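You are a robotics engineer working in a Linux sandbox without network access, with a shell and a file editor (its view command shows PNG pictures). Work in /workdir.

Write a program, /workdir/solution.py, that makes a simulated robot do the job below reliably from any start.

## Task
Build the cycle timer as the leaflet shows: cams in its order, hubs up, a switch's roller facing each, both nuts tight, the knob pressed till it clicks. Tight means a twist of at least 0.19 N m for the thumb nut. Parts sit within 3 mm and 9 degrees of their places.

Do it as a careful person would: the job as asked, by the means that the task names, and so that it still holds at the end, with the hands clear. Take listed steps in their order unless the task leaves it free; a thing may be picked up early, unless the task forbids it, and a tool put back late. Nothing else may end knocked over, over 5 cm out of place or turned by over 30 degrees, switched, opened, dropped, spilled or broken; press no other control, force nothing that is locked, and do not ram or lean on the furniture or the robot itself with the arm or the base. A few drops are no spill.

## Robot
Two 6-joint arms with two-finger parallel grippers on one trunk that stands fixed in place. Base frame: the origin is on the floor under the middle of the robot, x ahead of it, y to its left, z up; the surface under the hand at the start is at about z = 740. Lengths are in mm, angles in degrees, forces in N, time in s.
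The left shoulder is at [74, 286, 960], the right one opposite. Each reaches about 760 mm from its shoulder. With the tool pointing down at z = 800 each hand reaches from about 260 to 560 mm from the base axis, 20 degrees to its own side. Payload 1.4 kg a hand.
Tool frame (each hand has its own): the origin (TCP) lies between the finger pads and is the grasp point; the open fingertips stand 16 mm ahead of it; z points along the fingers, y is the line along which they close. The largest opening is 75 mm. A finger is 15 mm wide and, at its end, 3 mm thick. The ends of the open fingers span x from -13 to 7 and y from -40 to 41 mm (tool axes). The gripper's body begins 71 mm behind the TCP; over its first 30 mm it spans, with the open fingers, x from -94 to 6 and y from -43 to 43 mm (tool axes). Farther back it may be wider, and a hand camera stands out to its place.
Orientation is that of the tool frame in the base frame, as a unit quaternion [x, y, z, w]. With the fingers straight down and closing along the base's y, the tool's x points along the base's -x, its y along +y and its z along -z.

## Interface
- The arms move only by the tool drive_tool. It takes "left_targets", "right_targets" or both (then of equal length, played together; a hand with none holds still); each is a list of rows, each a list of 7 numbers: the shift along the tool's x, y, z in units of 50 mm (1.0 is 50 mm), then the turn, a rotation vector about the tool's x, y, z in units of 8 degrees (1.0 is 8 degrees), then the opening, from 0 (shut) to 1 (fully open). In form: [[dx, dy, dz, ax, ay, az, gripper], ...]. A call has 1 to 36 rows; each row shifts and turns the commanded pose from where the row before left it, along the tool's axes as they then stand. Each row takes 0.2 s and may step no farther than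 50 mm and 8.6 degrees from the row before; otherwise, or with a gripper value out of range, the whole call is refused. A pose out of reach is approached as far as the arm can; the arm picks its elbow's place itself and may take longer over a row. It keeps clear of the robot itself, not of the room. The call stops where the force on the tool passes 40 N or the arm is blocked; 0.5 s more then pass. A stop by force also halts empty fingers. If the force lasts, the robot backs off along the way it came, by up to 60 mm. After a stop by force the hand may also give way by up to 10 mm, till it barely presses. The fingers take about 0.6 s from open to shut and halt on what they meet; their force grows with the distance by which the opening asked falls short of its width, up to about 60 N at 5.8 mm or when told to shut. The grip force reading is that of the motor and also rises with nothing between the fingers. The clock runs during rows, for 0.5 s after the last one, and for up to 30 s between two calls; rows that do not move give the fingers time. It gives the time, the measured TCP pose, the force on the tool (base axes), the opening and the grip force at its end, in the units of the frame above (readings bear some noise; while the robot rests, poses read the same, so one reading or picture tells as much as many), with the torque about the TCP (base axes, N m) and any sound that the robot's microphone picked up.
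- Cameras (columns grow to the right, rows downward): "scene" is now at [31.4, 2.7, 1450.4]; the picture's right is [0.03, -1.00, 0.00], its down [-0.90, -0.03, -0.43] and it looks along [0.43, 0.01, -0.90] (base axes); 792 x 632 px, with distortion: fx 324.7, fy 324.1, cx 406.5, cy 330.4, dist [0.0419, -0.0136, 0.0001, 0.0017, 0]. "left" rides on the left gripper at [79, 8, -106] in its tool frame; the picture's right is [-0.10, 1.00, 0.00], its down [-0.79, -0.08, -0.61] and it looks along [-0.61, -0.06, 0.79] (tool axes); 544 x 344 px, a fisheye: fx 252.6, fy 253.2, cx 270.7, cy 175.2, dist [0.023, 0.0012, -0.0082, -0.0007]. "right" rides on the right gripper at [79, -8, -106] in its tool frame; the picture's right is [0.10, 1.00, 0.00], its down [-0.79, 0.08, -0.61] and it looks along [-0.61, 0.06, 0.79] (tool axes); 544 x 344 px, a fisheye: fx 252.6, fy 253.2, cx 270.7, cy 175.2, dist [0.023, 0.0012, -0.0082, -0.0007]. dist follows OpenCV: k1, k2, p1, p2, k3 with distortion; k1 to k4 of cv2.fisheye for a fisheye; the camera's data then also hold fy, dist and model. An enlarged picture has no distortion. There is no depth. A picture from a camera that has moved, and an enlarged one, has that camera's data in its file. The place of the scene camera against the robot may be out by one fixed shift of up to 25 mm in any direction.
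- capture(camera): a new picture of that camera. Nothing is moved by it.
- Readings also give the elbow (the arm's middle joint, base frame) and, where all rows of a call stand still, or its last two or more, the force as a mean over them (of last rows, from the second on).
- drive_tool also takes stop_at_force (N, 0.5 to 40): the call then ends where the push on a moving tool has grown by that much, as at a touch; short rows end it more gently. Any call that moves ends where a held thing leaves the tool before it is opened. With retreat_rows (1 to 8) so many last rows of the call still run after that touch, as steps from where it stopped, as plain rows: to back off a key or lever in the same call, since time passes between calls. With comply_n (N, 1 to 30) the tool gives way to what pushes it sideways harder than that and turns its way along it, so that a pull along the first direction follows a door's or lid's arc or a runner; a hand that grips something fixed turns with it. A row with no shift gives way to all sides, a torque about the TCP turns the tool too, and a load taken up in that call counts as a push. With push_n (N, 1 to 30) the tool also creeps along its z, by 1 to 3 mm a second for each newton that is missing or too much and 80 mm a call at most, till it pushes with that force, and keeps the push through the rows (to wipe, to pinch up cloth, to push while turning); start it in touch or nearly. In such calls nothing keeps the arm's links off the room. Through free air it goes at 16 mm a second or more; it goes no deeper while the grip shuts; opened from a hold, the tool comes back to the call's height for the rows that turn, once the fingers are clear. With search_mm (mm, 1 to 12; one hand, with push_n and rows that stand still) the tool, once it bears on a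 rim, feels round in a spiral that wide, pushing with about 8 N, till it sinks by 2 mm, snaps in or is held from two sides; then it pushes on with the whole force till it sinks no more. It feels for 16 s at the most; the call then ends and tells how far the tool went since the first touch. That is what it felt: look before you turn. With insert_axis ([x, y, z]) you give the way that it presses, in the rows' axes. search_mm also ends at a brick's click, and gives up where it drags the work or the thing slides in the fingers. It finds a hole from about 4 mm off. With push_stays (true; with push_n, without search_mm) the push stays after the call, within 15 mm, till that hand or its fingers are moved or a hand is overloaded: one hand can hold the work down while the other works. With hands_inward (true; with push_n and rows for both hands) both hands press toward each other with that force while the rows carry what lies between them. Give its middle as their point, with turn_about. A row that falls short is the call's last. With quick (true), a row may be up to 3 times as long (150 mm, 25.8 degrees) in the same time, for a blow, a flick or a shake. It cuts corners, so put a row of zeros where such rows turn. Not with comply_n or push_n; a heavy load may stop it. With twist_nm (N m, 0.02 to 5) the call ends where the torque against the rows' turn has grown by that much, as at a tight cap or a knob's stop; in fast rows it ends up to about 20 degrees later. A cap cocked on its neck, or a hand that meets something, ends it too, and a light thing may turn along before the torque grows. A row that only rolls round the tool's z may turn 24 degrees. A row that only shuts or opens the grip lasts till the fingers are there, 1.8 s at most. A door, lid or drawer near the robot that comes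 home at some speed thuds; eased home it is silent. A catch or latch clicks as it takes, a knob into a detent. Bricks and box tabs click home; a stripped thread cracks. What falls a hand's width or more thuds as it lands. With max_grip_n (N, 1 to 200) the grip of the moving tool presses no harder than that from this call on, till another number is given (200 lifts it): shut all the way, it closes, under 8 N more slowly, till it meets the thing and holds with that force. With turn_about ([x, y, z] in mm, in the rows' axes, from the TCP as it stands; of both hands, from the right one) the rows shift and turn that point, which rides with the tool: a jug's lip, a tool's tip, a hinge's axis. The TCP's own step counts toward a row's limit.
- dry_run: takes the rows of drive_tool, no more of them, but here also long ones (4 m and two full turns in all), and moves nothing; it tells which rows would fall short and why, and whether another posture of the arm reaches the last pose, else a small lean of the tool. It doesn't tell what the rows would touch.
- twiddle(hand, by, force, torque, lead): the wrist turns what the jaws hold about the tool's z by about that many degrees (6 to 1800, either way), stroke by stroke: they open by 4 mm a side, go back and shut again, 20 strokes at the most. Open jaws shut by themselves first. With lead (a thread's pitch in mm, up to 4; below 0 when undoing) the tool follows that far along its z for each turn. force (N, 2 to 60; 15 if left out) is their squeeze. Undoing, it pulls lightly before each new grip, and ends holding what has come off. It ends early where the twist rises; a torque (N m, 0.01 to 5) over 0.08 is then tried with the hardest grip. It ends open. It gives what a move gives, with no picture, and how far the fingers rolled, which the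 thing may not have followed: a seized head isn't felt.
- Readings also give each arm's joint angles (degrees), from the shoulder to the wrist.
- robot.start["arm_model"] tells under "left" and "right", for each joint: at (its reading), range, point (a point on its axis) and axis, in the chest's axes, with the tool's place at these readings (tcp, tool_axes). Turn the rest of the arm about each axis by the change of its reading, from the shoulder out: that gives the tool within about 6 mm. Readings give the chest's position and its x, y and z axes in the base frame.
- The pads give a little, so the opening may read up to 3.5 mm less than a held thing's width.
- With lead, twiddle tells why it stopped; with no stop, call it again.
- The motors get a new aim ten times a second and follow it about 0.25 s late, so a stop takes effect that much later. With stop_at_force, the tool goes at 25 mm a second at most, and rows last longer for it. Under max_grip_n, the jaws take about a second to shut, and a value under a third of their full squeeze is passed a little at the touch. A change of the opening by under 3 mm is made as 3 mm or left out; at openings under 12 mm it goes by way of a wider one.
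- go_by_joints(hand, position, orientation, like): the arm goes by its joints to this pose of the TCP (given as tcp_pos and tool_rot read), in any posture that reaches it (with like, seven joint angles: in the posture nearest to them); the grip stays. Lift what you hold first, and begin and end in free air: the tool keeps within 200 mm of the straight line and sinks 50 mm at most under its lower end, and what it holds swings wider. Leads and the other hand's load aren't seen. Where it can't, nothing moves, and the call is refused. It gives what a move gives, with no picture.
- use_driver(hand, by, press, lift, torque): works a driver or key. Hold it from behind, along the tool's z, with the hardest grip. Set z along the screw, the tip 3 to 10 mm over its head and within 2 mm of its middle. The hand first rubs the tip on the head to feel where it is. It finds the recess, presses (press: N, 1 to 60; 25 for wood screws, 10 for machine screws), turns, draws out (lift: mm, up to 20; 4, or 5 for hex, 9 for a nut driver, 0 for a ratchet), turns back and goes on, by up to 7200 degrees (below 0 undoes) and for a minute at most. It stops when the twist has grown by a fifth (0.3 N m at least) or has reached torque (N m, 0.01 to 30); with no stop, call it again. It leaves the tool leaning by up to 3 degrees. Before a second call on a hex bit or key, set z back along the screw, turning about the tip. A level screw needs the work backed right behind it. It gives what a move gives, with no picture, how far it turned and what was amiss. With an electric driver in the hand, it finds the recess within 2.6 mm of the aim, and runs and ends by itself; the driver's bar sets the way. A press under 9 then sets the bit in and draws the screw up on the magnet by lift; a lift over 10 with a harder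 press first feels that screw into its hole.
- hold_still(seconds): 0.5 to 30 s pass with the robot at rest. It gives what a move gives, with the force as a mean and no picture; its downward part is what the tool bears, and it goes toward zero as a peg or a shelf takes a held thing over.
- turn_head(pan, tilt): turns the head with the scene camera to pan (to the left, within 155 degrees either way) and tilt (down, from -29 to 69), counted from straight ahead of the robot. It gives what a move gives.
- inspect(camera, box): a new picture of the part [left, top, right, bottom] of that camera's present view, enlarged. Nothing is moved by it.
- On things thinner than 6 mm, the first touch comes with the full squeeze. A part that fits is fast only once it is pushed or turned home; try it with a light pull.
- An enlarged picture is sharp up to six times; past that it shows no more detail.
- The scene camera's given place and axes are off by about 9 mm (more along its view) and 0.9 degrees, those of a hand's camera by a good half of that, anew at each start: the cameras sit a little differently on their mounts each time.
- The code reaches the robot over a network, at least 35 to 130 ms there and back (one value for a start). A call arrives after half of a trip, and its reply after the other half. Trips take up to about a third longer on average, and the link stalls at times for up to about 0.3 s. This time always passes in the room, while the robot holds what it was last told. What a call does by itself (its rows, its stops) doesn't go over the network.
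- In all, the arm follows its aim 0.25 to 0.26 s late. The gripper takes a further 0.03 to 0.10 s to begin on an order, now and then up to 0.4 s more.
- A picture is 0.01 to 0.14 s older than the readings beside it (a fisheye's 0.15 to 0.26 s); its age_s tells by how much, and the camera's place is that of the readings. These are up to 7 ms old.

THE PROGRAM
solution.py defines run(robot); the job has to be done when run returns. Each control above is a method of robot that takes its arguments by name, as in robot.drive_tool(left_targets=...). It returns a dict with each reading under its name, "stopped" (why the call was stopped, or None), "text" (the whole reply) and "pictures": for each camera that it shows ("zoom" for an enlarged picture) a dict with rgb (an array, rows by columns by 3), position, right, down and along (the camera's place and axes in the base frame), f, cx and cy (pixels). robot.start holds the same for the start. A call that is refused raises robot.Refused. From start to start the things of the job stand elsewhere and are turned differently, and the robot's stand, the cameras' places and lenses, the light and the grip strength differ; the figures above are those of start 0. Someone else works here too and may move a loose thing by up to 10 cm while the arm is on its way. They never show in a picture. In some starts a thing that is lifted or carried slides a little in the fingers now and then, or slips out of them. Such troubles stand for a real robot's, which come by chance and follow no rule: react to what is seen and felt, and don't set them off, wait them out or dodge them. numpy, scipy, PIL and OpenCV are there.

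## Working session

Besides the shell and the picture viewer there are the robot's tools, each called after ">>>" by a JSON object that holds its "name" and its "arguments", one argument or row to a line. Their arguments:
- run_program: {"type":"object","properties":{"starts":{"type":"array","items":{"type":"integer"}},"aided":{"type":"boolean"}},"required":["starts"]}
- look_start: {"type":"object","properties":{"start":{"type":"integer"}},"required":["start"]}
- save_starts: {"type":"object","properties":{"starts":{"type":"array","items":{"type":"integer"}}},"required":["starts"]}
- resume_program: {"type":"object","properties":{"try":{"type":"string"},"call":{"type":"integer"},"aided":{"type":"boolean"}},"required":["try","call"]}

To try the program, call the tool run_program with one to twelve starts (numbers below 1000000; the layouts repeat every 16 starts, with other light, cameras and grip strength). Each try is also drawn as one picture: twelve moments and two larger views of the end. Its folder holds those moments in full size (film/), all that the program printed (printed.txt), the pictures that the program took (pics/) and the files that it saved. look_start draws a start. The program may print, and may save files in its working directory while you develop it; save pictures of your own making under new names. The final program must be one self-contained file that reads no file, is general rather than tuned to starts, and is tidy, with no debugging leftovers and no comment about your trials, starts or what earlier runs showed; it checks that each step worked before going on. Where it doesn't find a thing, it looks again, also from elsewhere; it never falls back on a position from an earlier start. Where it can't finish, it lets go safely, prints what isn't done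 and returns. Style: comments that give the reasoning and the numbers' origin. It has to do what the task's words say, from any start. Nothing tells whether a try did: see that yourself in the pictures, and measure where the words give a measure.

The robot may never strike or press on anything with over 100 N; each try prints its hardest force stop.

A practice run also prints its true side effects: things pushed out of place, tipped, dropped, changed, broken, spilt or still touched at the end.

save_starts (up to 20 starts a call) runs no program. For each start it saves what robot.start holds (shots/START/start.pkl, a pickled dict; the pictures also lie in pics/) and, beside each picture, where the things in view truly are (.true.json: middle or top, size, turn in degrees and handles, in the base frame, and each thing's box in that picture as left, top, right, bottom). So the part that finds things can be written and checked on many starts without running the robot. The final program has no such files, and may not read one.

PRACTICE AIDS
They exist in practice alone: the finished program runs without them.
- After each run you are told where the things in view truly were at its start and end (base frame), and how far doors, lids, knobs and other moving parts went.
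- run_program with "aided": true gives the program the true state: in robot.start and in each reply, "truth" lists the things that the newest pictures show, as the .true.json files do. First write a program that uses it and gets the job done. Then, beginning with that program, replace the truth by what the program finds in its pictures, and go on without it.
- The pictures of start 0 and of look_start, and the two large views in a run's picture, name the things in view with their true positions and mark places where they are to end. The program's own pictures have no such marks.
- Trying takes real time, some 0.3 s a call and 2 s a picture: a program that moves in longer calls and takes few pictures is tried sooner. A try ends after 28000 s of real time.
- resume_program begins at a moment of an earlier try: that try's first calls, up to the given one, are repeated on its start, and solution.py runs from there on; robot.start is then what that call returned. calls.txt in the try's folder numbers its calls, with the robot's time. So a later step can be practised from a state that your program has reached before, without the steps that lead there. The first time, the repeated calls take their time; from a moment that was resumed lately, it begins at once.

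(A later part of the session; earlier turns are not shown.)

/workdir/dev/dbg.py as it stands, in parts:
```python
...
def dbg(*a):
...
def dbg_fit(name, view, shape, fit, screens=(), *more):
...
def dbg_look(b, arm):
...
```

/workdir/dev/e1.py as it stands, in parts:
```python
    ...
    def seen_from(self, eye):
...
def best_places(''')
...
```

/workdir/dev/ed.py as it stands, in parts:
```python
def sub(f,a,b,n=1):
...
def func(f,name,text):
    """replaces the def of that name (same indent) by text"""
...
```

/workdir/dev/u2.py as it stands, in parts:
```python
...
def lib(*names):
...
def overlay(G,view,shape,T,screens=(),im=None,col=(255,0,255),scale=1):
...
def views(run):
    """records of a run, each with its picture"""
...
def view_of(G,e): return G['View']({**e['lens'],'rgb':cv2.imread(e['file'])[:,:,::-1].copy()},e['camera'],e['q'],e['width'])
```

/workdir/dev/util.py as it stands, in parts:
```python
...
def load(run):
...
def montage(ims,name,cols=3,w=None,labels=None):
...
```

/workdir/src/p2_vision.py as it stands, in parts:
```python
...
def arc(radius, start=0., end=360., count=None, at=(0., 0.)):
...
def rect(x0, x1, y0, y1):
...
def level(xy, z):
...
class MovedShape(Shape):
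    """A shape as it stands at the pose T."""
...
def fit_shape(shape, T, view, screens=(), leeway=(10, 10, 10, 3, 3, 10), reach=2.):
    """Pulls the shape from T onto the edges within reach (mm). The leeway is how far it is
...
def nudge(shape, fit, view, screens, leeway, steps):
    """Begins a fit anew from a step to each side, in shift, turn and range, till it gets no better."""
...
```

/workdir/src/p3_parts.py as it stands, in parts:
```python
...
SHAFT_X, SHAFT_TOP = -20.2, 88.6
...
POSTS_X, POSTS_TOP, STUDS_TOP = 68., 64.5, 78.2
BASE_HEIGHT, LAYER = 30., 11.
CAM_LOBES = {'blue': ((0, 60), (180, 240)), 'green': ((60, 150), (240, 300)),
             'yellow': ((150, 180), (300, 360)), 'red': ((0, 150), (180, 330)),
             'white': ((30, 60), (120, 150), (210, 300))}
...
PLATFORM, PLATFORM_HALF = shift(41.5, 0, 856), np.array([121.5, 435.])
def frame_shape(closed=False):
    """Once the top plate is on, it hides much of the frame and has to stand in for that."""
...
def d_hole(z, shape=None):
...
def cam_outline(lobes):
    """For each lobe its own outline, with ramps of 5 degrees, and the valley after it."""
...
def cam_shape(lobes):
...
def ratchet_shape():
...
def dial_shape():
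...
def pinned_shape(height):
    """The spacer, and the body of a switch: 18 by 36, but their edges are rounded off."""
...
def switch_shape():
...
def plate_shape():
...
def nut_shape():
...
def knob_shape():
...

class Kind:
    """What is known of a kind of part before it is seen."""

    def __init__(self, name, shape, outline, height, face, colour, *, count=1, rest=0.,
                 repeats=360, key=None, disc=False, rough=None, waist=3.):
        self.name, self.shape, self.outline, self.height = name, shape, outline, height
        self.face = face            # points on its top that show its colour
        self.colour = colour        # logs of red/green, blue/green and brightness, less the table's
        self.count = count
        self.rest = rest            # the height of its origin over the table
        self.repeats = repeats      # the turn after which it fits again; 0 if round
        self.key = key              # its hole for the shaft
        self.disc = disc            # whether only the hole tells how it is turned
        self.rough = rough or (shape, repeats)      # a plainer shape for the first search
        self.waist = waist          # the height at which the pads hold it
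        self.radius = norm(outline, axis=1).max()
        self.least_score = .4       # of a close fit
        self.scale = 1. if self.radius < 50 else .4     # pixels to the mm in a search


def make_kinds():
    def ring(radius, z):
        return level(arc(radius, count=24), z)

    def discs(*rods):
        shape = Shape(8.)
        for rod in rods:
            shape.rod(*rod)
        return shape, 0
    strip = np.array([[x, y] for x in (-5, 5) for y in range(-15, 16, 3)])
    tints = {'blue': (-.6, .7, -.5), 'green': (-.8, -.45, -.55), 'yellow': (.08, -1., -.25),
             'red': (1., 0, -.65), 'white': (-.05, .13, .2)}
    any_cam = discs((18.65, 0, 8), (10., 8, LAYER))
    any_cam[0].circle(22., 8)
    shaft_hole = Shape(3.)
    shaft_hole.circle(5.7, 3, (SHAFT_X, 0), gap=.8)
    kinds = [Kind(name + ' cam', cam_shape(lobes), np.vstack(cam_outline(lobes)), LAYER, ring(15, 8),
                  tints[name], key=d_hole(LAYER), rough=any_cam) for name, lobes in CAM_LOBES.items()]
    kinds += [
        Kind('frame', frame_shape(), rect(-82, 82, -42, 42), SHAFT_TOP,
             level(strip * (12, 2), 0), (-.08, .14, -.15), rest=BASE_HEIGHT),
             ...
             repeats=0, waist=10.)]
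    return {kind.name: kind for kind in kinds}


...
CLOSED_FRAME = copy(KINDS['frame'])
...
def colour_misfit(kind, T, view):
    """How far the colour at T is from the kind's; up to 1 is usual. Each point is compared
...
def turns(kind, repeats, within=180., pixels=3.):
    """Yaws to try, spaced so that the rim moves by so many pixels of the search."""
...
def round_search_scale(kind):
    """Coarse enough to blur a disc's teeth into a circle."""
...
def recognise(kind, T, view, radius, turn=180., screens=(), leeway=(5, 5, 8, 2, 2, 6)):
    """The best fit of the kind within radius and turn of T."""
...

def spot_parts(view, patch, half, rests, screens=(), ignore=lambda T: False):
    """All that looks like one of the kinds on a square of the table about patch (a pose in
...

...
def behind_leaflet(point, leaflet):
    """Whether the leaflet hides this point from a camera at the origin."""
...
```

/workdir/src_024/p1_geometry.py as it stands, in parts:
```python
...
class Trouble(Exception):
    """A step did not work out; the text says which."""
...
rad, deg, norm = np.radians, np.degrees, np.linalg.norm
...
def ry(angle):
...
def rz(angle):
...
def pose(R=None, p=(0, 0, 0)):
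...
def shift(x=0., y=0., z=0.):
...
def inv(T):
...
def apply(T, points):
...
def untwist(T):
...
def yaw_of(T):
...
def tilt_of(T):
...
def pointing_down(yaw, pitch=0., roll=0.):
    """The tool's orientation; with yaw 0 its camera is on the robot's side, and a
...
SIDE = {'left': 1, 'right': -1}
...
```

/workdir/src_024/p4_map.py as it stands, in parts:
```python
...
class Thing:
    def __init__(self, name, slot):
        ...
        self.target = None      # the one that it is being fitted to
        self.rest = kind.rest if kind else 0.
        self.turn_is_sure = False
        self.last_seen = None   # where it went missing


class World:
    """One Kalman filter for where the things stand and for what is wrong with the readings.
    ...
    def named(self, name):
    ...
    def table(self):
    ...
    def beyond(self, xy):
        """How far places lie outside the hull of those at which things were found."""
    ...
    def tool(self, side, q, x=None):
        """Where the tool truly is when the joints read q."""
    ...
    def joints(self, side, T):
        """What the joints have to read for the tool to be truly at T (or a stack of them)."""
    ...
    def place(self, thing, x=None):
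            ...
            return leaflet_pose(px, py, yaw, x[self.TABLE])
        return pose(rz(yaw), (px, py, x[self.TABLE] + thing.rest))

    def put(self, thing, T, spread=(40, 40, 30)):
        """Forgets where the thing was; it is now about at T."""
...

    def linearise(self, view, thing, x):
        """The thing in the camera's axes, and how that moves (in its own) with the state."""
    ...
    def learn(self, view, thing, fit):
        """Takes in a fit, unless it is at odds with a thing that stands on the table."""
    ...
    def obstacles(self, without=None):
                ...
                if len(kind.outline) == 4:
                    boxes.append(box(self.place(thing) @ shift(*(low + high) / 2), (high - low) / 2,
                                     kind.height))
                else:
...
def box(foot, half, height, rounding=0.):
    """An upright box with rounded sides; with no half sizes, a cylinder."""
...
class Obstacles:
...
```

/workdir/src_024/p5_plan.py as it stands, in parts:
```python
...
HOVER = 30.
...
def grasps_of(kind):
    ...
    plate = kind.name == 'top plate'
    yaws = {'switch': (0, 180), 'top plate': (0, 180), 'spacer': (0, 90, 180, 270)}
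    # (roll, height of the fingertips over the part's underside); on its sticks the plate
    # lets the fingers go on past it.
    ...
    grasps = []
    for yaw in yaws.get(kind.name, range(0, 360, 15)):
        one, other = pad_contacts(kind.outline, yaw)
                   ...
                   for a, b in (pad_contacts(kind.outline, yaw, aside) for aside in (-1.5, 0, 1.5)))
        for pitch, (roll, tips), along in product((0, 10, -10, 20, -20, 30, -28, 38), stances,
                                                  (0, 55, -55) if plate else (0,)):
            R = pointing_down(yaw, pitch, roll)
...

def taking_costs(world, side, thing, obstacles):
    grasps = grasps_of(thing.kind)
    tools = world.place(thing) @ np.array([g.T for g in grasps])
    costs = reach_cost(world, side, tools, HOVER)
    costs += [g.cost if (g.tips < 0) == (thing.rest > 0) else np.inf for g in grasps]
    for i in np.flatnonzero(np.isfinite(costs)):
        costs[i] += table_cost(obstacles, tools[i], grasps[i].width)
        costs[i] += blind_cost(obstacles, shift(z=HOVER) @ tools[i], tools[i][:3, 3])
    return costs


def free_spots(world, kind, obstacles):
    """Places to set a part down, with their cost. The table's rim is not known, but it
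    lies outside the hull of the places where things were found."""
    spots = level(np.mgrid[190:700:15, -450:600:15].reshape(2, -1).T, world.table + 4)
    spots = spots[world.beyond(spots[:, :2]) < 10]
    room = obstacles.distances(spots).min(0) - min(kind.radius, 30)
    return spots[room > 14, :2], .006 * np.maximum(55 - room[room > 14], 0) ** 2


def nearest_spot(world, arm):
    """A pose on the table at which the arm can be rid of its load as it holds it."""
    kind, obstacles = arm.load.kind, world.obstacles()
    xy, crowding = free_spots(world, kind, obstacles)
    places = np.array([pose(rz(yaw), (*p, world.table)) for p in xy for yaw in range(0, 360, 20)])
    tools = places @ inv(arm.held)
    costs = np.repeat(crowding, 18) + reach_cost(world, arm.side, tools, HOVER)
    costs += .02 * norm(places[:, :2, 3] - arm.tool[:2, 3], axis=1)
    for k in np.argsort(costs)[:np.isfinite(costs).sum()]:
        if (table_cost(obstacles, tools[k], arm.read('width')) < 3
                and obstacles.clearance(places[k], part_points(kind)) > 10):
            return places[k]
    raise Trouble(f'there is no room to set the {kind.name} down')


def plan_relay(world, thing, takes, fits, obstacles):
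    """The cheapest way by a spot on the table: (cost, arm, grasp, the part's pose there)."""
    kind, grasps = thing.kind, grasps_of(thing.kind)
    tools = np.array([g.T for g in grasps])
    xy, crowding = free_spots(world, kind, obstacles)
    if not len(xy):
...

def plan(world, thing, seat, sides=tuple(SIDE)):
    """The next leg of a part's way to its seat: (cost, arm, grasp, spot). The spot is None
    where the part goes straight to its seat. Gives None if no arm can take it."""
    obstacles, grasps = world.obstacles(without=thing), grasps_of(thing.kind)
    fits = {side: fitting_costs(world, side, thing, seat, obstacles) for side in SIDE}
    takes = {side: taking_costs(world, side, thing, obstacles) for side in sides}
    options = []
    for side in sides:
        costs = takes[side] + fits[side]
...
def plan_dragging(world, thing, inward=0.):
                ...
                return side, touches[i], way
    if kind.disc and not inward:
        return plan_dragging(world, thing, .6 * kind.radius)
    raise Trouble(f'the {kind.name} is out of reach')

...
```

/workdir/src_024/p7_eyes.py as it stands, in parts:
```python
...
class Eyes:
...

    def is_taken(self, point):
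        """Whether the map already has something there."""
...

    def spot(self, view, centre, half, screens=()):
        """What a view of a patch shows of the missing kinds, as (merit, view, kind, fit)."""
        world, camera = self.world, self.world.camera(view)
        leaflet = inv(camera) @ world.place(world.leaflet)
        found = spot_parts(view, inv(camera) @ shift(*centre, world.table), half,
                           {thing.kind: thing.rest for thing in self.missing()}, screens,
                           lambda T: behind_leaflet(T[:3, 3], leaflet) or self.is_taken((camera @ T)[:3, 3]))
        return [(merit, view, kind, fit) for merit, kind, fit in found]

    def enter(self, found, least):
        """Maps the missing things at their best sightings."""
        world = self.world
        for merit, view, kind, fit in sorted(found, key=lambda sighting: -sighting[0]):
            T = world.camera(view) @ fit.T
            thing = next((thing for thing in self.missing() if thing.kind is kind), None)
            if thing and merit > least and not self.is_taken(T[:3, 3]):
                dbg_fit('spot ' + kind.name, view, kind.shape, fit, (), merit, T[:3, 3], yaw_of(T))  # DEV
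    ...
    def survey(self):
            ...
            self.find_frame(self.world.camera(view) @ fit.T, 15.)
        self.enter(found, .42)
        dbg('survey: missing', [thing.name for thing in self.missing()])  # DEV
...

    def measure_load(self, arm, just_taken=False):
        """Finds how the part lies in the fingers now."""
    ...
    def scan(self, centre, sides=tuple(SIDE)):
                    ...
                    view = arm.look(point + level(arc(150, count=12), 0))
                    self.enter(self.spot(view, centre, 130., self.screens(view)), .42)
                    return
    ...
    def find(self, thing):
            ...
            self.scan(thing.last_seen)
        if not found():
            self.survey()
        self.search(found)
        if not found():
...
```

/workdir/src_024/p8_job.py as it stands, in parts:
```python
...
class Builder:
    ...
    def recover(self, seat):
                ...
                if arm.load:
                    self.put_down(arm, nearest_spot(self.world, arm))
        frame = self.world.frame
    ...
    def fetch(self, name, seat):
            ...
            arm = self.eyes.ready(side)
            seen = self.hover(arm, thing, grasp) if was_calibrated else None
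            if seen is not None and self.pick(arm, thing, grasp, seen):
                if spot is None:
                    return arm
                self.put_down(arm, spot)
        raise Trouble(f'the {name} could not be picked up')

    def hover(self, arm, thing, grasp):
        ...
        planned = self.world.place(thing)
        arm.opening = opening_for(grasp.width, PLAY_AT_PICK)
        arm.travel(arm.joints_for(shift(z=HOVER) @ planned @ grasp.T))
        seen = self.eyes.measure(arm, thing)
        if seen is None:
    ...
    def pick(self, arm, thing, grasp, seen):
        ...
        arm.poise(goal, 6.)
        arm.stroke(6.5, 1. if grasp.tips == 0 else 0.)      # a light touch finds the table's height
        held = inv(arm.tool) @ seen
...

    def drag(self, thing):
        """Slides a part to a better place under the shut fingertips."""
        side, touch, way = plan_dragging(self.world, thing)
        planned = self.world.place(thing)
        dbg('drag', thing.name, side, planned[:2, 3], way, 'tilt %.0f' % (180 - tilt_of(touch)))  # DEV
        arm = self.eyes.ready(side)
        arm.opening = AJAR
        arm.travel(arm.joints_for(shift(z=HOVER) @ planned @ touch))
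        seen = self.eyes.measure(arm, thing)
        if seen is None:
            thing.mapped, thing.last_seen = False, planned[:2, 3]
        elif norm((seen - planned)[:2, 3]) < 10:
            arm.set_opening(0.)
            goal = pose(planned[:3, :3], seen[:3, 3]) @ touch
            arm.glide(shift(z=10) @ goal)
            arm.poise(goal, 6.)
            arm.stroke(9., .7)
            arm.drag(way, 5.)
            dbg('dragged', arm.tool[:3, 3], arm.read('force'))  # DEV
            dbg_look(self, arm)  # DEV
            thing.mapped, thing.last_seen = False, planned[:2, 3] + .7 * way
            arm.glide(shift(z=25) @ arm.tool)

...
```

```bash
cd /workdir/dev; cat > e2.py <<'E'
from ed import *
s=open('/workdir/src/p3_parts.py').read()
a=s.index('class Kind:'); b=s.index('def make_kinds')
s=s[:a]+'''class Kind:
    """What is known of a kind of part before it is seen."""

    def __init__(self, name, shape, outline, height, face, colour, *, count=1, rest=0., repeats=360,
                 key=None, disc=False, rough=None, waist=3., grips_every=15, falls=()):
        self.name, self.shape, self.outline, self.height = name, shape, outline, height
        self.face = face            # points on its top that show its colour
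        self.colour = colour        # logs of red/green, blue/green and brightness, less the table's
        self.count = count
        self.rest = rest            # the height of its origin over the table
        self.repeats = repeats      # the turn after which it fits again; 0 if round
        self.key = key              # its hole for the shaft
        self.disc = disc            # whether only the hole tells how it is turned
        self.rough = rough or (shape, repeats)      # a plainer shape for the first search
        self.waist = waist          # the height at which the pads hold it
        self.grips_every = grips_every      # the turn from one way to grip it to the next
        self.radius = norm(outline, axis=1).max()
        self.least_score = .4       # of a close fit
        self.scale = 1. if self.radius < 50 else .4     # pixels to the mm in a search
        self.upright, self.lie = self, pose()
        self.lies = [self] + [self.fallen(*fall) for fall in falls]

    def fallen(self, tilt, balance):
        """The kind as it lies when it has tipped over by tilt; it is then found and gripped
        like a kind of its own. Let go at less tilt than balance, it falls on toward upright."""
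        lying, tipped = copy(self), pose(ry(tilt)) @ shift(z=-self.waist)
        low, high = (extreme(apply(tipped, self.shape.points), 0) for extreme in (np.min, np.max))
        lie = lying.lie = shift(z=-low[2]) @ tipped
        lying.height, lying.waist, lying.balance = high[2] - low[2], -low[2], balance
        lying.shape = MovedShape(self.shape, lie, lying.height)
        lying.face = apply(lie, level(self.face[:, :2], self.waist + 1))
        if tilt == 180:
            lying.outline = self.outline * (-1, 1)
            lying.rough = MovedShape(self.rough[0], lie, lying.height), self.rough[1]
            lying.key = self.key and MovedShape(d_hole(0), lie, lying.height)
        else:
            lying.outline = rect(low[0], high[0], low[1], high[1])
            lying.rough, lying.repeats, lying.grips_every = (lying.shape, 360), 360, 180
        return lying


'''+s[b:]
open('/workdir/src/p3_parts.py','w').write(s)
a=s.index("    kinds = [Kind(name + ' cam'"); b=s.index("    return {kind.name: kind for kind in kinds}")
s=s[:a]+'''    flat = [(180, 68)]      # on its edge, a flat part balances at a tilt of 77 degrees or more
    kinds = [Kind(name + ' cam', cam_shape(lobes), np.vstack(cam_outline(lobes)), LAYER, ring(15, 8),
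                  tints[name], key=d_hole(LAYER), rough=any_cam, falls=flat) for name, lobes in CAM_LOBES.items()]
    kinds += [
        Kind('frame', frame_shape(), rect(-82, 82, -42, 42), SHAFT_TOP,
             level(strip * (12, 2), 0), (-.08, .14, -.15), rest=BASE_HEIGHT),
        Kind('ratchet wheel', ratchet_shape(), arc(25.), 8., ring(15, 8), (-.08, .17, -.4),
             key=d_hole(8), disc=True, rough=discs((24.2, 0, 8)), falls=flat),
        Kind('dial', dial_shape(), arc(26.), 8., ring(10, 8), (-.03, .02, .15),
             key=d_hole(8), disc=True, rough=discs((26., 0, 8)), falls=flat),
        Kind('spacer', pinned_shape(8.), rect(-9, 9, -18, 18), 8., level(strip, 8),
             (.43, -.42, -.55), repeats=180, grips_every=90, falls=[(90, 45)]),
        Kind('switch', switch_shape(), rect(-24, 18, -18, 18), LAYER, level(strip, LAYER),
             (-.06, .16, -1.2), count=5, rough=(pinned_shape(LAYER), 180), grips_every=180, falls=flat),
        Kind('top plate', plate_shape(), rect(-78, 78, -17, 17), 3.,
             level(strip[:, ::-1] * (4, 2), 3), (.07, -.44, -.3), key=shaft_hole, grips_every=180,
             rest=12.),     # it lies on two sticks
        Kind('thumb nut', nut_shape(), arc(12.3), 17., ring(8, 17), (.12, -.66, -.4), count=2, repeats=0,
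             waist=12., falls=[(52, 10), (90, 22), (180, 110)]),        # at 52 it leans on its collar
        Kind('knob', knob_shape(), arc(12.7), 20.4, ring(7, 20.4), (-.06, .14, -1.3),
             repeats=0, waist=10., falls=[(90, 30), (180, 110)])]
'''+s[b:]
open('/workdir/src/p3_parts.py','w').write(s)
func(3,'spot_parts','''def recognise_fallen(kind, T, view, radius, screens):
    """A part that has fallen may rest on or against something, higher and less level than T."""
    fit = recognise(kind, T, view, radius, 180., screens, (5, 5, 8, 1.5, 1.5, 6))
    if .2 < fit.score < .7:
        propped = nudge(kind.shape, fit, view, screens, (5, 5, 15, 6, 6, 6), (2, 2, 2, 5, 5, 3))
        if propped.score > fit.score + .08 and tilt_of(inv(T) @ propped.T) < 25:
            return propped
    return fit


def spot_parts(view, patch, half, sought, screens=(), ignore=lambda kind, T: False):
    """All that looks like what is sought on a square of the table about patch (a pose in the
    camera's axes), as (merit, kind, fit). Sought are (kind, height, whether it has fallen)."""
    found, peaks = [], {}
    for kind, rest, fallen in sought:
        shape, repeats = kind.rough
        if (shape, rest) not in peaks:
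            peaks[shape, rest] = best_places(shape, patch @ shift(z=rest), view, half,
                                             turns(kind, repeats, pixels=4.5), round_search_scale(kind),
                                             16 if kind.radius < 50 else 3, 25.)
        likely = [T for match, T in peaks[shape, rest]
                  if match > .15 and not ignore(kind, T) and colour_misfit(kind, T, view) < 1.5]
        for T in likely[:2 if fallen else kind.count + 2]:
            if fallen:
                fit = recognise_fallen(kind, T, view, 5 / kind.scale, screens)
            else:
                fit = recognise(kind, T, view, 5 / kind.scale, 180., screens, (5, 5, 8, 1, 1, 6))
            misfit = colour_misfit(kind, fit.T, view)
            whole = len(kind.shape.seen_from(inv(fit.T)[:3, 3])[0])
            # A fit that has to leave its height by a twentieth of its distance is the wrong size.
            lifted = abs((inv(patch) @ fit.T)[2, 3] - rest) / norm(fit.T[:3, 3])
            if fit.score > .35 and misfit < 1.3 and fit.count > .6 * whole and lifted < .05:
                found.append((fit.score - .15 * misfit, kind, fit))
    return found
''')
# ---- map
sub(4,'''        self.rest = kind.rest if kind else 0.
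        self.turn_is_sure = False
        self.last_seen = None   # where it went missing
''','''        self.stance = shift(z=kind.rest if kind else 0.)        # its height and lean over the table
        self.turn_is_sure = self.has_fallen = False
        self.last_seen = None   # where it went missing
        self.not_at = []        # places where a closer look did not show it

    @property
    def rest(self):
        return self.stance[2, 3]

    def lose(self, T, falling=False):
        self.mapped, self.seat, self.last_seen = False, None, T[:2, 3]
        self.has_fallen |= falling
''')
sub(4,'''pose(rz(yaw), (px, py, x[self.TABLE] + thing.rest))''','''pose(rz(yaw), (px, py, x[self.TABLE])) @ thing.stance''')
sub(4,'''    def linearise(self''','''    def lay(self, thing, kind, view, fit):
        """Maps a part that has fallen. It lies flat on the table, unless the picture shows it
        higher or more tilted than the error of a fit accounts for."""
        camera = self.camera(view)
        T, eye = camera @ fit.T, camera[:3, 3]
        if T[2, 3] - self.table < .025 * norm(fit.T[:3, 3]) and tilt_of(T) < 7:
            T = pose(rz(yaw_of(T)), eye + (T[:3, 3] - eye) * (eye[2] - self.table) / (eye[2] - T[2, 3]))
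        thing.kind = kind
        thing.stance = pose(rz(-yaw_of(T)) @ T[:3, :3], (0, 0, max(0, round(T[2, 3] - self.table, 1))))
        self.put(thing, T)

    def linearise(self''')
sub(4,'''                    boxes.append(box(self.place(thing) @ shift(*(low + high) / 2), (high - low) / 2,
                                     kind.height))''','''                    boxes.append(box(self.place(thing) @ shift(*(low + high) / 2), (high - low) / 2, kind.height))''')
# ---- eyes
func(7,'is_taken','''    def is_taken(self, kind, T):
        """Whether the map already has something where the kind's middle would be at T."""
        for thing in self.world.things:
            if thing.mapped or thing.seat is not None:
                x, y, z = apply(inv(self.world.place(thing)) @ T, (0, 0, kind.height / 2))
                low, high = (-np.inf if thing.mapped else -4), (-4 if thing is self.world.frame else thing.kind.height)
                if (abs(thing.kind.outline).max(0) + 4 > (abs(x), abs(y))).all() and low < z < high + 4:
                    return True
        return False
''')
func(7,'spot','''    def spot(self, view, centre, half, screens=()):
        """What a view of a patch shows of the missing kinds, as (merit, view, kind, fit)."""
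        world, camera = self.world, self.world.camera(view)
        leaflet, sought = inv(camera) @ world.place(world.leaflet), []
        for thing in self.missing():
            if thing.has_fallen:
                rests = {0., thing.kind.rest}
                if abs(world.place(world.frame)[:2, 3] - centre).max() < half + 40:
                    rests |= {BASE_HEIGHT, BASE_HEIGHT + (POSTS_TOP + 3) * (world.frame.kind is CLOSED_FRAME)}
                sought += product(thing.kind.upright.lies, rests, [True])
            else:
                sought.append((thing.kind, thing.rest, False))
        found = spot_parts(view, inv(camera) @ shift(*centre, world.table), half, dict.fromkeys(sought), screens,
                           lambda kind, T: behind_leaflet(T[:3, 3], leaflet) or self.is_taken(kind, camera @ T))
        return [(merit, view, kind, fit) for merit, kind, fit in found]
''')
E
python3 e2.py; grep -n "is_taken\|\.rest\b\|last_seen" ../src/*.py | cut -c1-170
```

```text
../src/p3_parts.py:184:        self.rest = rest            # the height of its origin over the table
../src/p3_parts.py:267:    beside = level(bearing * ((bearing @ kind.outline.T).max(1)[:, None] + 10), -kind.rest)
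../src/p4_map.py:10:        self.stance = shift(z=kind.rest if kind else 0.)        # its height and lean over the table
../src/p4_map.py:12:        self.last_seen = None   # where it went missing
../src/p4_map.py:20:        self.mapped, self.seat, self.last_seen = False, None, T[:2, 3]
../src/p5_plan.py:143:    costs += [g.cost if (g.tips < 0) == (thing.rest > 0) else np.inf for g in grasps]
../src/p7_eyes.py:74:    def is_taken(self, kind, T):
../src/p7_eyes.py:90:                rests = {0., thing.kind.rest}
../src/p7_eyes.py:95:                sought.append((thing.kind, thing.rest, False))
../src/p7_eyes.py:97:                           lambda kind, T: behind_leaflet(T[:3, 3], leaflet) or self.is_taken(kind, camera @ T))
../src/p7_eyes.py:106:            if thing and merit > least and not self.is_taken(T[:3, 3]):
../src/p7_eyes.py:112:                thing.turn_is_sure, thing.last_seen = not kind.disc, None
../src/p7_eyes.py:114:                if kind.rest and thing is not world.frame and not world.sticks:
../src/p7_eyes.py:115:                    world.sticks = [world.place(thing) @ shift(x, 0, -kind.rest) for x in (-36, 36)]
../src/p7_eyes.py:299:        if thing.last_seen is not None:
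../src/p7_eyes.py:300:            self.scan(thing.last_seen)
../src/p8_job.py:65:        if frame.last_seen is not None:
../src/p8_job.py:67:            self.eyes.find_frame(frame.last_seen, 110.)
../src/p8_job.py:68:            frame.last_seen = None
../src/p8_job.py:88:            thing.last_seen = arm.tool[:2, 3]
../src/p8_job.py:117:                if not thing.mapped and (thing.last_seen is not None or not any(t.mapped for t in loose)):
../src/p8_job.py:142:            thing.mapped, thing.last_seen = False, planned[:2, 3]
../src/p8_job.py:165:        thing.mapped, thing.target, thing.rest = False, None, 0.
../src/p8_job.py:180:            thing.mapped, thing.last_seen = False, planned[:2, 3]
../src/p8_job.py:190:            thing.mapped, thing.last_seen = False, planned[:2, 3] + .7 * way
../src/p8_job.py:228:            self.world.frame.last_seen = self.world.place(self.world.frame)
../src/p8_job.py:296:            seat.thing, thing.seat, thing.last_seen = None, None, self.world.place(thing)[:2, 3]
```

```bash
cd /workdir/dev; cat > e3.py <<'E'
from ed import *
sub(4,'''        self.last_seen = None   # where it went missing
        self.not_at = []        # places where a closer look did not show it
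''','''        self.last_seen = None   # the pose at which it went missing
        self.not_at = []        # places where a closer look did not bear out a sighting
''')
sub(4,'''        self.mapped, self.seat, self.last_seen = False, None, T[:2, 3]
        self.has_fallen |= falling
''','''        self.mapped, self.seat, self.last_seen = False, None, T
        self.has_fallen |= falling
        self.not_at = [] if falling else self.not_at + [T[:2, 3]]

    def may_be(self, kind, T):
        """Whether a sighting can be of this thing. One that has misled twice is not believed again."""
        return (kind in (self.kind.upright.lies if self.has_fallen else [self.kind])
                and sum(norm(T[:2, 3] - xy) < 12 for xy in self.not_at[-6:]) < 2)
''')
func(7,'enter','''    def enter(self, found):
        """Maps the missing things at their best sightings."""
        world = self.world
        for merit, view, kind, fit in sorted(found, key=lambda sighting: -sighting[0]):
            T = world.camera(view) @ fit.T
            thing = next((thing for thing in self.missing() if thing.may_be(kind, T)), None)
            if thing and merit > .42 and not self.is_taken(kind, T):
                dbg_fit('spot ' + kind.name, view, kind.shape, fit, (), merit, T[:3, 3], yaw_of(T), 'lie %.0f' % tilt_of(kind.lie))  # DEV
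                world.put(thing, T)
                if thing.has_fallen:
                    world.lay(thing, kind, view, fit)
                elif not world.learn(view, thing, fit):
                    thing.mapped = False
                    continue
                thing.turn_is_sure, thing.last_seen = not (kind.disc or thing.has_fallen), None
                world.found_at.append(world.place(thing)[:2, 3])
                if kind.rest and thing is not world.frame and not world.sticks:
                    world.sticks = [world.place(thing) @ shift(x, 0, -kind.rest) for x in (-36, 36)]
''')
sub(7,'self.enter(found, .42)','self.enter(found)')
sub(7,'self.screens(view)), .42)','self.screens(view)))')
sub(7,'''    def measure_load(self''','''    def measure_fallen(self, arm, thing):
        """The same for a part that has fallen; it also finds which way up that lies."""
        world = self.world
        view = arm.look(apply(world.place(thing), corners_of(thing, 20)))
        expected, screens = inv(world.camera(view)) @ world.place(thing), self.screens(view, thing)
        sightings = []
        for kind in thing.kind.upright.lies:
            fit = recognise_fallen(kind, expected, view, 18., screens)
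            sightings.append((fit.score, kind, fit))
            dbg_fit('fallen %s %.0f' % (kind.name, tilt_of(kind.lie)), view, kind.shape, fit, screens, untwist(inv(expected) @ fit.T))  # DEV
        _, kind, fit = max(sightings, key=lambda sighting: sighting[0])
        if fit.score < kind.least_score or colour_misfit(kind, fit.T, view) > 2.:
            return None
        world.lay(thing, kind, view, fit)
        return world.place(thing)

    def measure_load(self''')
func(7,'search','''    def search(self, wanted, near=None):
        """Scans the table by hand till wanted() holds. With no pose to begin near, what lies
        under the robot's platform or behind its arms comes first, since the head cannot see it."""
        patches = [(x, y) for x in (220, 70, 400, 580) for y in range(660, -661, -165)
                   if x > 100 or abs(y) > PLATFORM_HALF[1]]
        if near is not None:
            patches.sort(key=lambda patch: norm(patch - near[:2, 3]))
        for patch in patches:
            if not wanted() and norm(np.array(self.world.found_at) - patch, axis=1).min() < 190:
                self.scan(patch)
''')
sub(7,'self.scan(thing.last_seen)','self.scan(thing.last_seen[:2, 3])')
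sub(7,'self.search(found)','self.search(found, thing.last_seen)')
# ---- plan
sub(5,'''    yaws = {'switch': (0, 180), 'top plate': (0, 180), 'spacer': (0, 90, 180, 270)}
''','''    pitches = (0, 10, -10, 20, -20, 30, -28, 38) + (44, -33) * (kind is not kind.upright)
''')
sub(5,'yaws.get(kind.name, range(0, 360, 15))','range(0, 360, kind.grips_every)')
sub(5,'''product((0, 10, -10, 20, -20, 30, -28, 38), stances,
                                                  (0, 55, -55) if plate else (0,)):''','''product(pitches, stances, (0, 55, -55) if plate else (0,)):''')
func(5,'taking_costs','''def taking_costs(world, side, thing, obstacles):
    """A part that lies on something is best gripped with the fingertips past it. If they
    cannot go past, they may come down on what it lies on."""
    grasps, raised = grasps_of(thing.kind), thing.rest > 0
    tools = world.place(thing) @ np.array([shift(z=3 * (raised and g.tips == 0)) @ g.T for g in grasps])
    costs = reach_cost(world, side, tools, HOVER)
    costs += [g.cost + (30 * raised if g.tips == 0 else 0 if raised else np.inf) for g in grasps]
    for i in np.flatnonzero(np.isfinite(costs)):
        costs[i] += table_cost(obstacles, tools[i], grasps[i].width)
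        costs[i] += blind_cost(obstacles, shift(z=HOVER) @ tools[i], tools[i][:3, 3])
    return costs


def tipping(kind, held):
    """How to let a fallen part go so that it falls on toward upright: a cost, and its pose
    over the table. The more the hand is pitched, the sooner its body meets the table, and
    the farther the part has to drop."""
    part, hand = apply(held @ kind.lie, kind.upright.shape.points), hand_points(0)
    margins = np.where(hand[:, 2] < -20, 10, .5)
    options = [(np.inf, None)]
    for pitch in range(-84, 85, 3):
        R = pointing_down(0, pitch)
        tilt, drop = tilt_of(pose(R) @ held @ kind.lie), (margins - hand @ R[2]).max() + (part @ R[2]).min()
        if tilt < kind.balance:
            height = max(drop, 0) - (part @ R[2]).min()
            options.append((2 * max(drop, 0) + .2 * tilt, pose(R, (0, 0, height)) @ held))
    return min(options, key=lambda option: option[0])


@lru_cache(maxsize=None)
def tipping_costs(kind):
    return np.array([np.inf if g.tilt[1] else tipping(kind, inv(g.T))[0] for g in grasps_of(kind)])
''')
func(5,'nearest_spot','''def nearest_spot(world, arm):
    """A pose at which the arm can be rid of its load as it holds it. A fallen part is tipped
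    toward upright if that can be done, and is given room to topple, well inside the table."""
    kind, obstacles = arm.load.kind, world.obstacles()
    xy, crowding = free_spots(world, kind, obstacles)
    stance = None if kind is kind.upright else tipping(kind, arm.held)[1]
    if stance is None:
        stance = pose()
    else:
        crowding = 4 * crowding + .15 * np.maximum(world.beyond(xy) + 70, 0)
    places = np.array([pose(rz(yaw), (*p, world.table)) for p in xy for yaw in range(0, 360, 20)]) @ stance
    tools = places @ inv(arm.held)
    costs = np.repeat(crowding, 18) + reach_cost(world, arm.side, tools, HOVER)
    costs += .02 * norm(places[:, :2, 3] - arm.tool[:2, 3], axis=1)
    for k in np.argsort(costs)[:np.isfinite(costs).sum()]:
        if (table_cost(obstacles, tools[k], arm.read('width')) < 3
                and obstacles.clearance(places[k], part_points(kind)) > 10):
            return places[k]
    raise Trouble(f'there is no room to set the {kind.name} down')
''')
sub(5,'''    where the part goes straight to its seat. Gives None if no arm can take it."""
    obstacles, grasps = world.obstacles(without=thing), grasps_of(thing.kind)
    fits = {side: fitting_costs(world, side, thing, seat, obstacles) for side in SIDE}
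    takes = {side: taking_costs(world, side, thing, obstacles) for side in sides}
    options = []
    for side in sides:''','''    where the part goes straight to its seat or, if it has fallen over, is tipped back at once.
    Gives None if no arm can take it."""
    obstacles, kind, grasps = world.obstacles(without=thing), thing.kind, grasps_of(thing.kind)
    fits = {side: fitting_costs(world, side, thing, seat, obstacles) if kind is kind.upright else tipping_costs(kind)
            for side in SIDE}
    takes = {side: taking_costs(world, side, thing, obstacles) for side in SIDE}
    options = []
    for side in SIDE:''')
sub(5,'def plan(world, thing, seat, sides=tuple(SIDE)):','def plan(world, thing, seat):')
sub(5,'''    if kind.disc and not inward:
        return plan_dragging(world, thing, .6 * kind.radius)
    raise Trouble(f'the {kind.name} is out of reach')''','''    return plan_dragging(world, thing, .6 * kind.radius) if kind.disc and not inward else None''')
# ---- job
sub(8,'''            thing.last_seen = arm.tool[:2, 3]
''','''            thing.lose(arm.tool, falling=True)
''')
sub(8,'''            seat.thing, thing.seat, thing.last_seen = None, None, self.world.place(thing)[:2, 3]
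''','''            seat.thing = None
            thing.lose(self.world.place(thing), falling=True)
''')
sub(8,'''                if spot is None:
                    return arm
                self.put_down(arm, spot)
''','''                if spot is None and thing.kind is thing.kind.upright:
                    return arm
                self.put_down(arm, spot)
''')
sub(8,'self.put_down(arm, nearest_spot(self.world, arm))','self.put_down(arm)')
sub(8,'''            seen = self.hover(arm, thing, grasp) if was_calibrated else None
''','''            arm.opening = opening_for(grasp.width, PLAY_AT_PICK)
            seen = self.hover(arm, thing, grasp.T) if was_calibrated else None
''')
func(8,'hover','''    def hover(self, arm, thing, tool):
        """Where the part is seen from over the tool's pose; None if the plan has to be made anew."""
        kind, planned = thing.kind, self.world.place(thing)
        arm.travel(arm.joints_for(shift(z=HOVER) @ planned @ tool))
        seen = (self.eyes.measure_fallen if thing.has_fallen else self.eyes.measure)(arm, thing)
        if seen is None:
            thing.lose(planned)
            return None
        if not kind.repeats:
            seen = seen @ pose(rz(yaw_of(inv(seen) @ planned)))
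        change = untwist(inv(planned) @ seen)
        if thing.kind is not kind or norm(change[:3]) > 12 or norm(change[3:]) > 7:
            return None
        return pose(rz(change[5]) @ planned[:3, :3], seen[:3, 3])
''')
sub(8,'''1. if grasp.tips == 0 else 0.)      # a light''','''0. if thing.rest else 1.)       # a light''')
sub(8,'''thing.mapped, thing.target, thing.rest = False, None, 0.''','''thing.mapped, thing.target, thing.stance = False, None, pose()''')
func(8,'drag','''    def drag(self, thing):
        """Slides a part to a better place under the shut fingertips."""
        dragging = plan_dragging(self.world, thing)
        if not dragging:
            thing.lose(self.world.place(thing))     # it may have been mistaken
            raise Trouble(f'the {thing.name} is out of reach')
        side, touch, way = dragging
        dbg('drag', thing.name, side, self.world.place(thing)[:2, 3], way, 'tilt %.0f' % (180 - tilt_of(touch)))  # DEV
        arm = self.eyes.ready(side)
        arm.opening = AJAR
        seen = self.hover(arm, thing, touch)
        if seen is not None:
            arm.set_opening(0.)
            arm.glide(shift(z=10) @ seen @ touch)
            arm.poise(seen @ touch, 6.)
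            arm.stroke(9., .7)
            arm.drag(way, 5.)
            dbg('dragged', arm.tool[:3, 3], arm.read('force'))  # DEV
            dbg_look(self, arm)  # DEV
            thing.lose(shift(*.7 * way) @ seen, falling=thing.has_fallen or thing.rest > 0)
            arm.glide(shift(z=25) @ arm.tool)
''')
func(8,'put_down','''    def put_down(self, arm, spot=None):
        thing, width = arm.load, arm.read('width')
        spot = nearest_spot(self.world, arm) if spot is None else spot
        goal = spot @ inv(arm.held)
        goal = shift(z=max(0, self.world.table - tips_of(goal, width))) @ goal
        dbg('put down', thing.name, spot[:3, 3], 'tilt %.0f' % tilt_of(spot @ thing.kind.lie), self.world.joints(arm.side, goal).round())  # DEV
        arm.travel(arm.joints_for(shift(z=HOVER) @ goal))
        arm.glide(shift(z=-2) @ goal, step=3., may_stop=True)
        self.world.put(thing, arm.tool @ arm.held, (3, 3, 3))
        if tilt_of(spot) > 5:
            thing.lose(spot, falling=True)
        arm.load = None
        arm.set_opening(opening_for(width, PLAY_AT_PICK))
        arm.glide(shift(z=HOVER) @ goal)
''')
E
python3 e3.py; cd ..; python3 build.py looks=0; cat dev/t20.py | head -30; ls runs/023_start5
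```

```text
2671 lines
from u2 import *
G=lib('p1','p2','p3','p4','p5'); globals().update(G)
LAY=pickle.load(open('layouts.pkl','rb'))
LEAF={0:(590,105,28),1:(659,111,8),2:(677,-47,-26),3:(647,136,4),4:(725,120,2),5:(693,120,1),6:(587,147,1),7:(616,153,-2),8:(624,172,-3),9:(632,81,-4),10:(660,235,11),11:(514,426,46),12:(700,100,0),13:(593,81,10),14:(545,241,31),15:(655,83,4)}
for n in map(int,sys.argv[1:]):
    t0=time.time(); w=World(); w.found_at=[]
    for t in LAY[n]:
        th=next(x for x in w.named(NAME.get(t['name'],t['name'])) if not x.mapped); W=pose(rz(t['yaw']),[*t['centre'][:2],740])
        w.put(th,W@shift(3) if th.name=='switch' else W); w.found_at.append(t['centre'][:2])
        if th.name=='top plate': w.sticks=[W@shift(36),W@shift(-36)]
    w.put(w.leaflet,leaflet_pose(*LEAF[n],740)); s=''
    for name,seat in seats_in_order([c+' cam' for c in CAM_LOBES]):
        c=[x for x in w.named(name) if x.mapped and x.seat is None]
        if not c:
            if name!='thumb nut': continue
            th=w.named(name)[1]; w.put(th,shift(300,150))
        else: th=min(c,key=lambda x:norm(w.place(x)[:2,3]-[300,150]))
        s+=' '+name[:2]+':'
        for leg in range(4):
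            p=plan(w,th,seat)
            if p is None:
                t1=time.time()
                try: side,touch,way=plan_dragging(w,th)
                except Trouble: s+='NONE%s'%w.place(th)[:2,3].round(); break
                s+='DRAG%s%s+%s t%.0f r%.0f '%(side[0],w.place(th)[:2,3].round(),way.round(),180-tilt_of(touch),deg(np.arcsin(touch[2,1]))); w.put(th,shift(*way)@w.place(th)); continue
            s+=p[1][0]+('%d/%d'%p[2].tilt if abs(p[2].tilt[0])>20 or abs(p[2].tilt[1])>5 else '')
            if p[3] is None:
                s+='(%d)'%p[0] if p[0]>20 else ''; break
            w.put(th,p[3]); s+='>'
        th.seat=seat.pose; th.mapped=False
calls.txt
ck00.pkl
ck00_121.pkl
ck00_141.pkl
ck00_161.pkl
ck00_189.pkl
ck00_74.pkl
ck00_94.pkl
dbg.txt
film
film.png
joints.npy
ov
pics
printed.txt
solution.py
views.pkl
```

```bash
cd /workdir/dev; python3 - <<'E'
from ed import *
sub(7,'''        if not found():
            raise Trouble(f'the {thing.name} was not found')''','''        if not found():
            thing.not_at = []
            raise Trouble(f'the {thing.name} was not found')''')
E
cat > u3.py <<'E'
import sys,pickle,numpy as np,types
from u2 import *
G=lib(); L=types.SimpleNamespace(**G); GG=L.fit_shape.__globals__
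GG['dbg']=GG['dbg_fit']=lambda *a,**k:None
def world_of(ck):
    st=pickle.load(open('/workdir/runs/'+ck,'rb')); w=L.World(); things=[w.leaflet]+w.things
    vars(w).update(st['w'])
    for t,d in zip(things,st['things']):
        d=dict(d)
        if 'rest' in d: t.stance=L.shift(z=d.pop('rest'))
        vars(t).update(d)
    if w.named('top plate')[0].seat is not None: w.frame.kind=L.CLOSED_FRAME
    return w
def eyes_of(w): return L.Eyes(None,w,{s:types.SimpleNamespace(load=None,side=s) for s in L.SIDE})
E
cat > t50.py <<'E'
from u3 import *
ims=[]
for run in sorted(glob.glob('/workdir/runs/023_start*')):
    run=os.path.basename(run); fell=[]
    for e in views(run):
        if not e['name'].startswith('dropped'): continue
        name=e['name'][8:]; w=world_of(f"{run}/ck00_{e['n']}.pkl"); v=view_of(G,e); E=eyes_of(w)
        cam=w.camera(v); th=min(w.named(name),key=lambda t:np.linalg.norm((w.place(t)-cam@e['T'])[:2,3]))
        E.missing=lambda:[th]; th.mapped=False; th.has_fallen=True
        ray=cam[:3,:3]@[(272-v.lens['cx'])/v.f,(272-v.lens['cy'])/v.f,1]; c=(cam[:3,3]+ray*(740-cam[2,3])/ray[2])[:2]
        t0=time.process_time(); f=sorted(E.spot(v,c,130.,E.screens(v)),key=lambda s:-s[0])
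        f=[s for s in f if not E.is_taken(s[2],cam@s[3].T)]
        print(run[9:],e['n'],name,'%.1fs'%(time.process_time()-t0),*['| %.2f L%.0f %s t%.0f'%(m,L.tilt_of(k.lie),((cam@ft.T)[:3,3]-(0,0,w.table)).round().astype(int),L.tilt_of(cam@ft.T)) for m,_,k,ft in f[:3]])
        ims.append(overlay(G,v,f[0][2].shape,f[0][3].T) if f else v.rgb)
montage(ims,'a',7,280)
E
python3 t50.py
```

```text
10 72 top plate 0.6s
10 99 switch 3.5s | 0.73 L0 [388  58   0] t0 | 0.64 L180 [388  57  -1] t0 | 0.48 L180 [383  66  19] t7
10 119 knob 1.7s | 0.24 L90 [417 183  28] t0 | 0.19 L90 [424 175   1] t0
10 146 thumb nut 3.1s | 0.63 L0 [424 126   2] t0 | 0.58 L90 [431 123  -1] t11 | 0.39 L180 [426 125   7] t2
15 72 top plate 1.4s | 0.66 L0 [515  65   8] t12 | 0.38 L0 [500  75  30] t1 | 0.25 L0 [531 100  31] t0
15 100 knob 2.1s | 0.53 L180 [520 205   1] t0 | 0.44 L180 [499 207  28] t8 | 0.33 L90 [525 209   0] t0
15 127 red cam 1.0s | 0.73 L180 [311 214   1] t0 | 0.48 L0 [311 214   3] t0 | 0.48 L180 [310 217  33] t5
15 154 thumb nut 3.2s | 0.76 L0 [392 251   2] t0 | 0.64 L52 [390 250   4] t20 | 0.52 L180 [392 252   8] t0
3 133 top plate 1.0s | 0.70 L0 [366 146   0] t0 | 0.69 L0 [365 146   1] t0 | 0.48 L0 [360 156  19] t0
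3 167 top plate 2.0s | 0.70 L0 [346 120  -1] t0 | 0.69 L0 [345 121   1] t1 | 0.50 L0 [340 132  18] t1
3 187 top plate 1.6s | 0.62 L0 [352 185  -1] t0 | 0.62 L0 [352 186   0] t0 | 0.37 L0 [342 225  -1] t0
3 207 switch 3.3s | 0.69 L180 [423   0  -2] t0 | 0.58 L0 [422   1  -1] t0 | 0.55 L0 [495 -45  18] t4
3 227 knob 2.6s | 0.74 L0 [456 304   0] t0 | 0.56 L180 [456 304  -1] t0 | 0.51 L90 [454 303   0] t0
3 247 red cam 0.1s
5 74 top plate 1.0s | 0.61 L0 [389 162  -4] t0 | 0.47 L0 [384 169  14] t0
5 94 top plate 0.3s
5 121 top plate 0.9s | 0.56 L0 [381 160  -3] t0
5 141 red cam 1.1s | 0.60 L180 [560 158  -1] t0 | 0.50 L180 [548 168  22] t5 | 0.41 L0 [560 158   1] t0
5 161 knob 2.1s | 0.75 L180 [622 235  -2] t1 | 0.67 L0 [622 235   0] t0 | 0.59 L90 [619 235  -1] t0
5 189 thumb nut 3.0s | 0.63 L52 [442 -68   5] t8 | 0.48 L180 [448 -78   0] t0 | 0.46 L0 [446 -73  -1] t0
6 43 top plate 1.2s | 0.53 L0 [450  35  12] t5 | 0.51 L0 [449  35  12] t5
6 71 top plate 0.3s
6 98 red cam 0.1s
6 125 switch 3.1s | 0.48 L180 [393  -1  27] t9 | 0.47 L0 [395   2  28] t6
6 153 thumb nut 2.2s | 0.69 L0 [453 134  28] t6 | 0.48 L52 [456 133  28] t0 | 0.39 L180 [459 133  31] t0
8 72 top plate 1.0s | 0.68 L0 [329 171   0] t0 | 0.65 L0 [328 171   3] t1 | 0.45 L0 [322 169  23] t5
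8 92 top plate 1.4s | 0.60 L0 [328 193   3] t0 | 0.60 L0 [329 193   0] t0 | 0.42 L0 [322 193  27] t0
8 112 top plate 1.0s | 0.62 L0 [314 193  -1] t0 | 0.61 L0 [313 194   4] t0
8 132 red cam 1.5s | 0.55 L0 [346 172   6] t21 | 0.40 L180 [345 172   1] t0 | 0.30 L180 [342 179  30] t0
8 160 thumb nut 2.8s | 0.58 L52 [521 136  31] t0 | 0.55 L0 [524 136  29] t0 | 0.54 L0 [434 120  30] t0
8 187 knob 1.8s | 0.47 L90 [385  66  38] t1 | 0.35 L0 [386  61  30] t5
```

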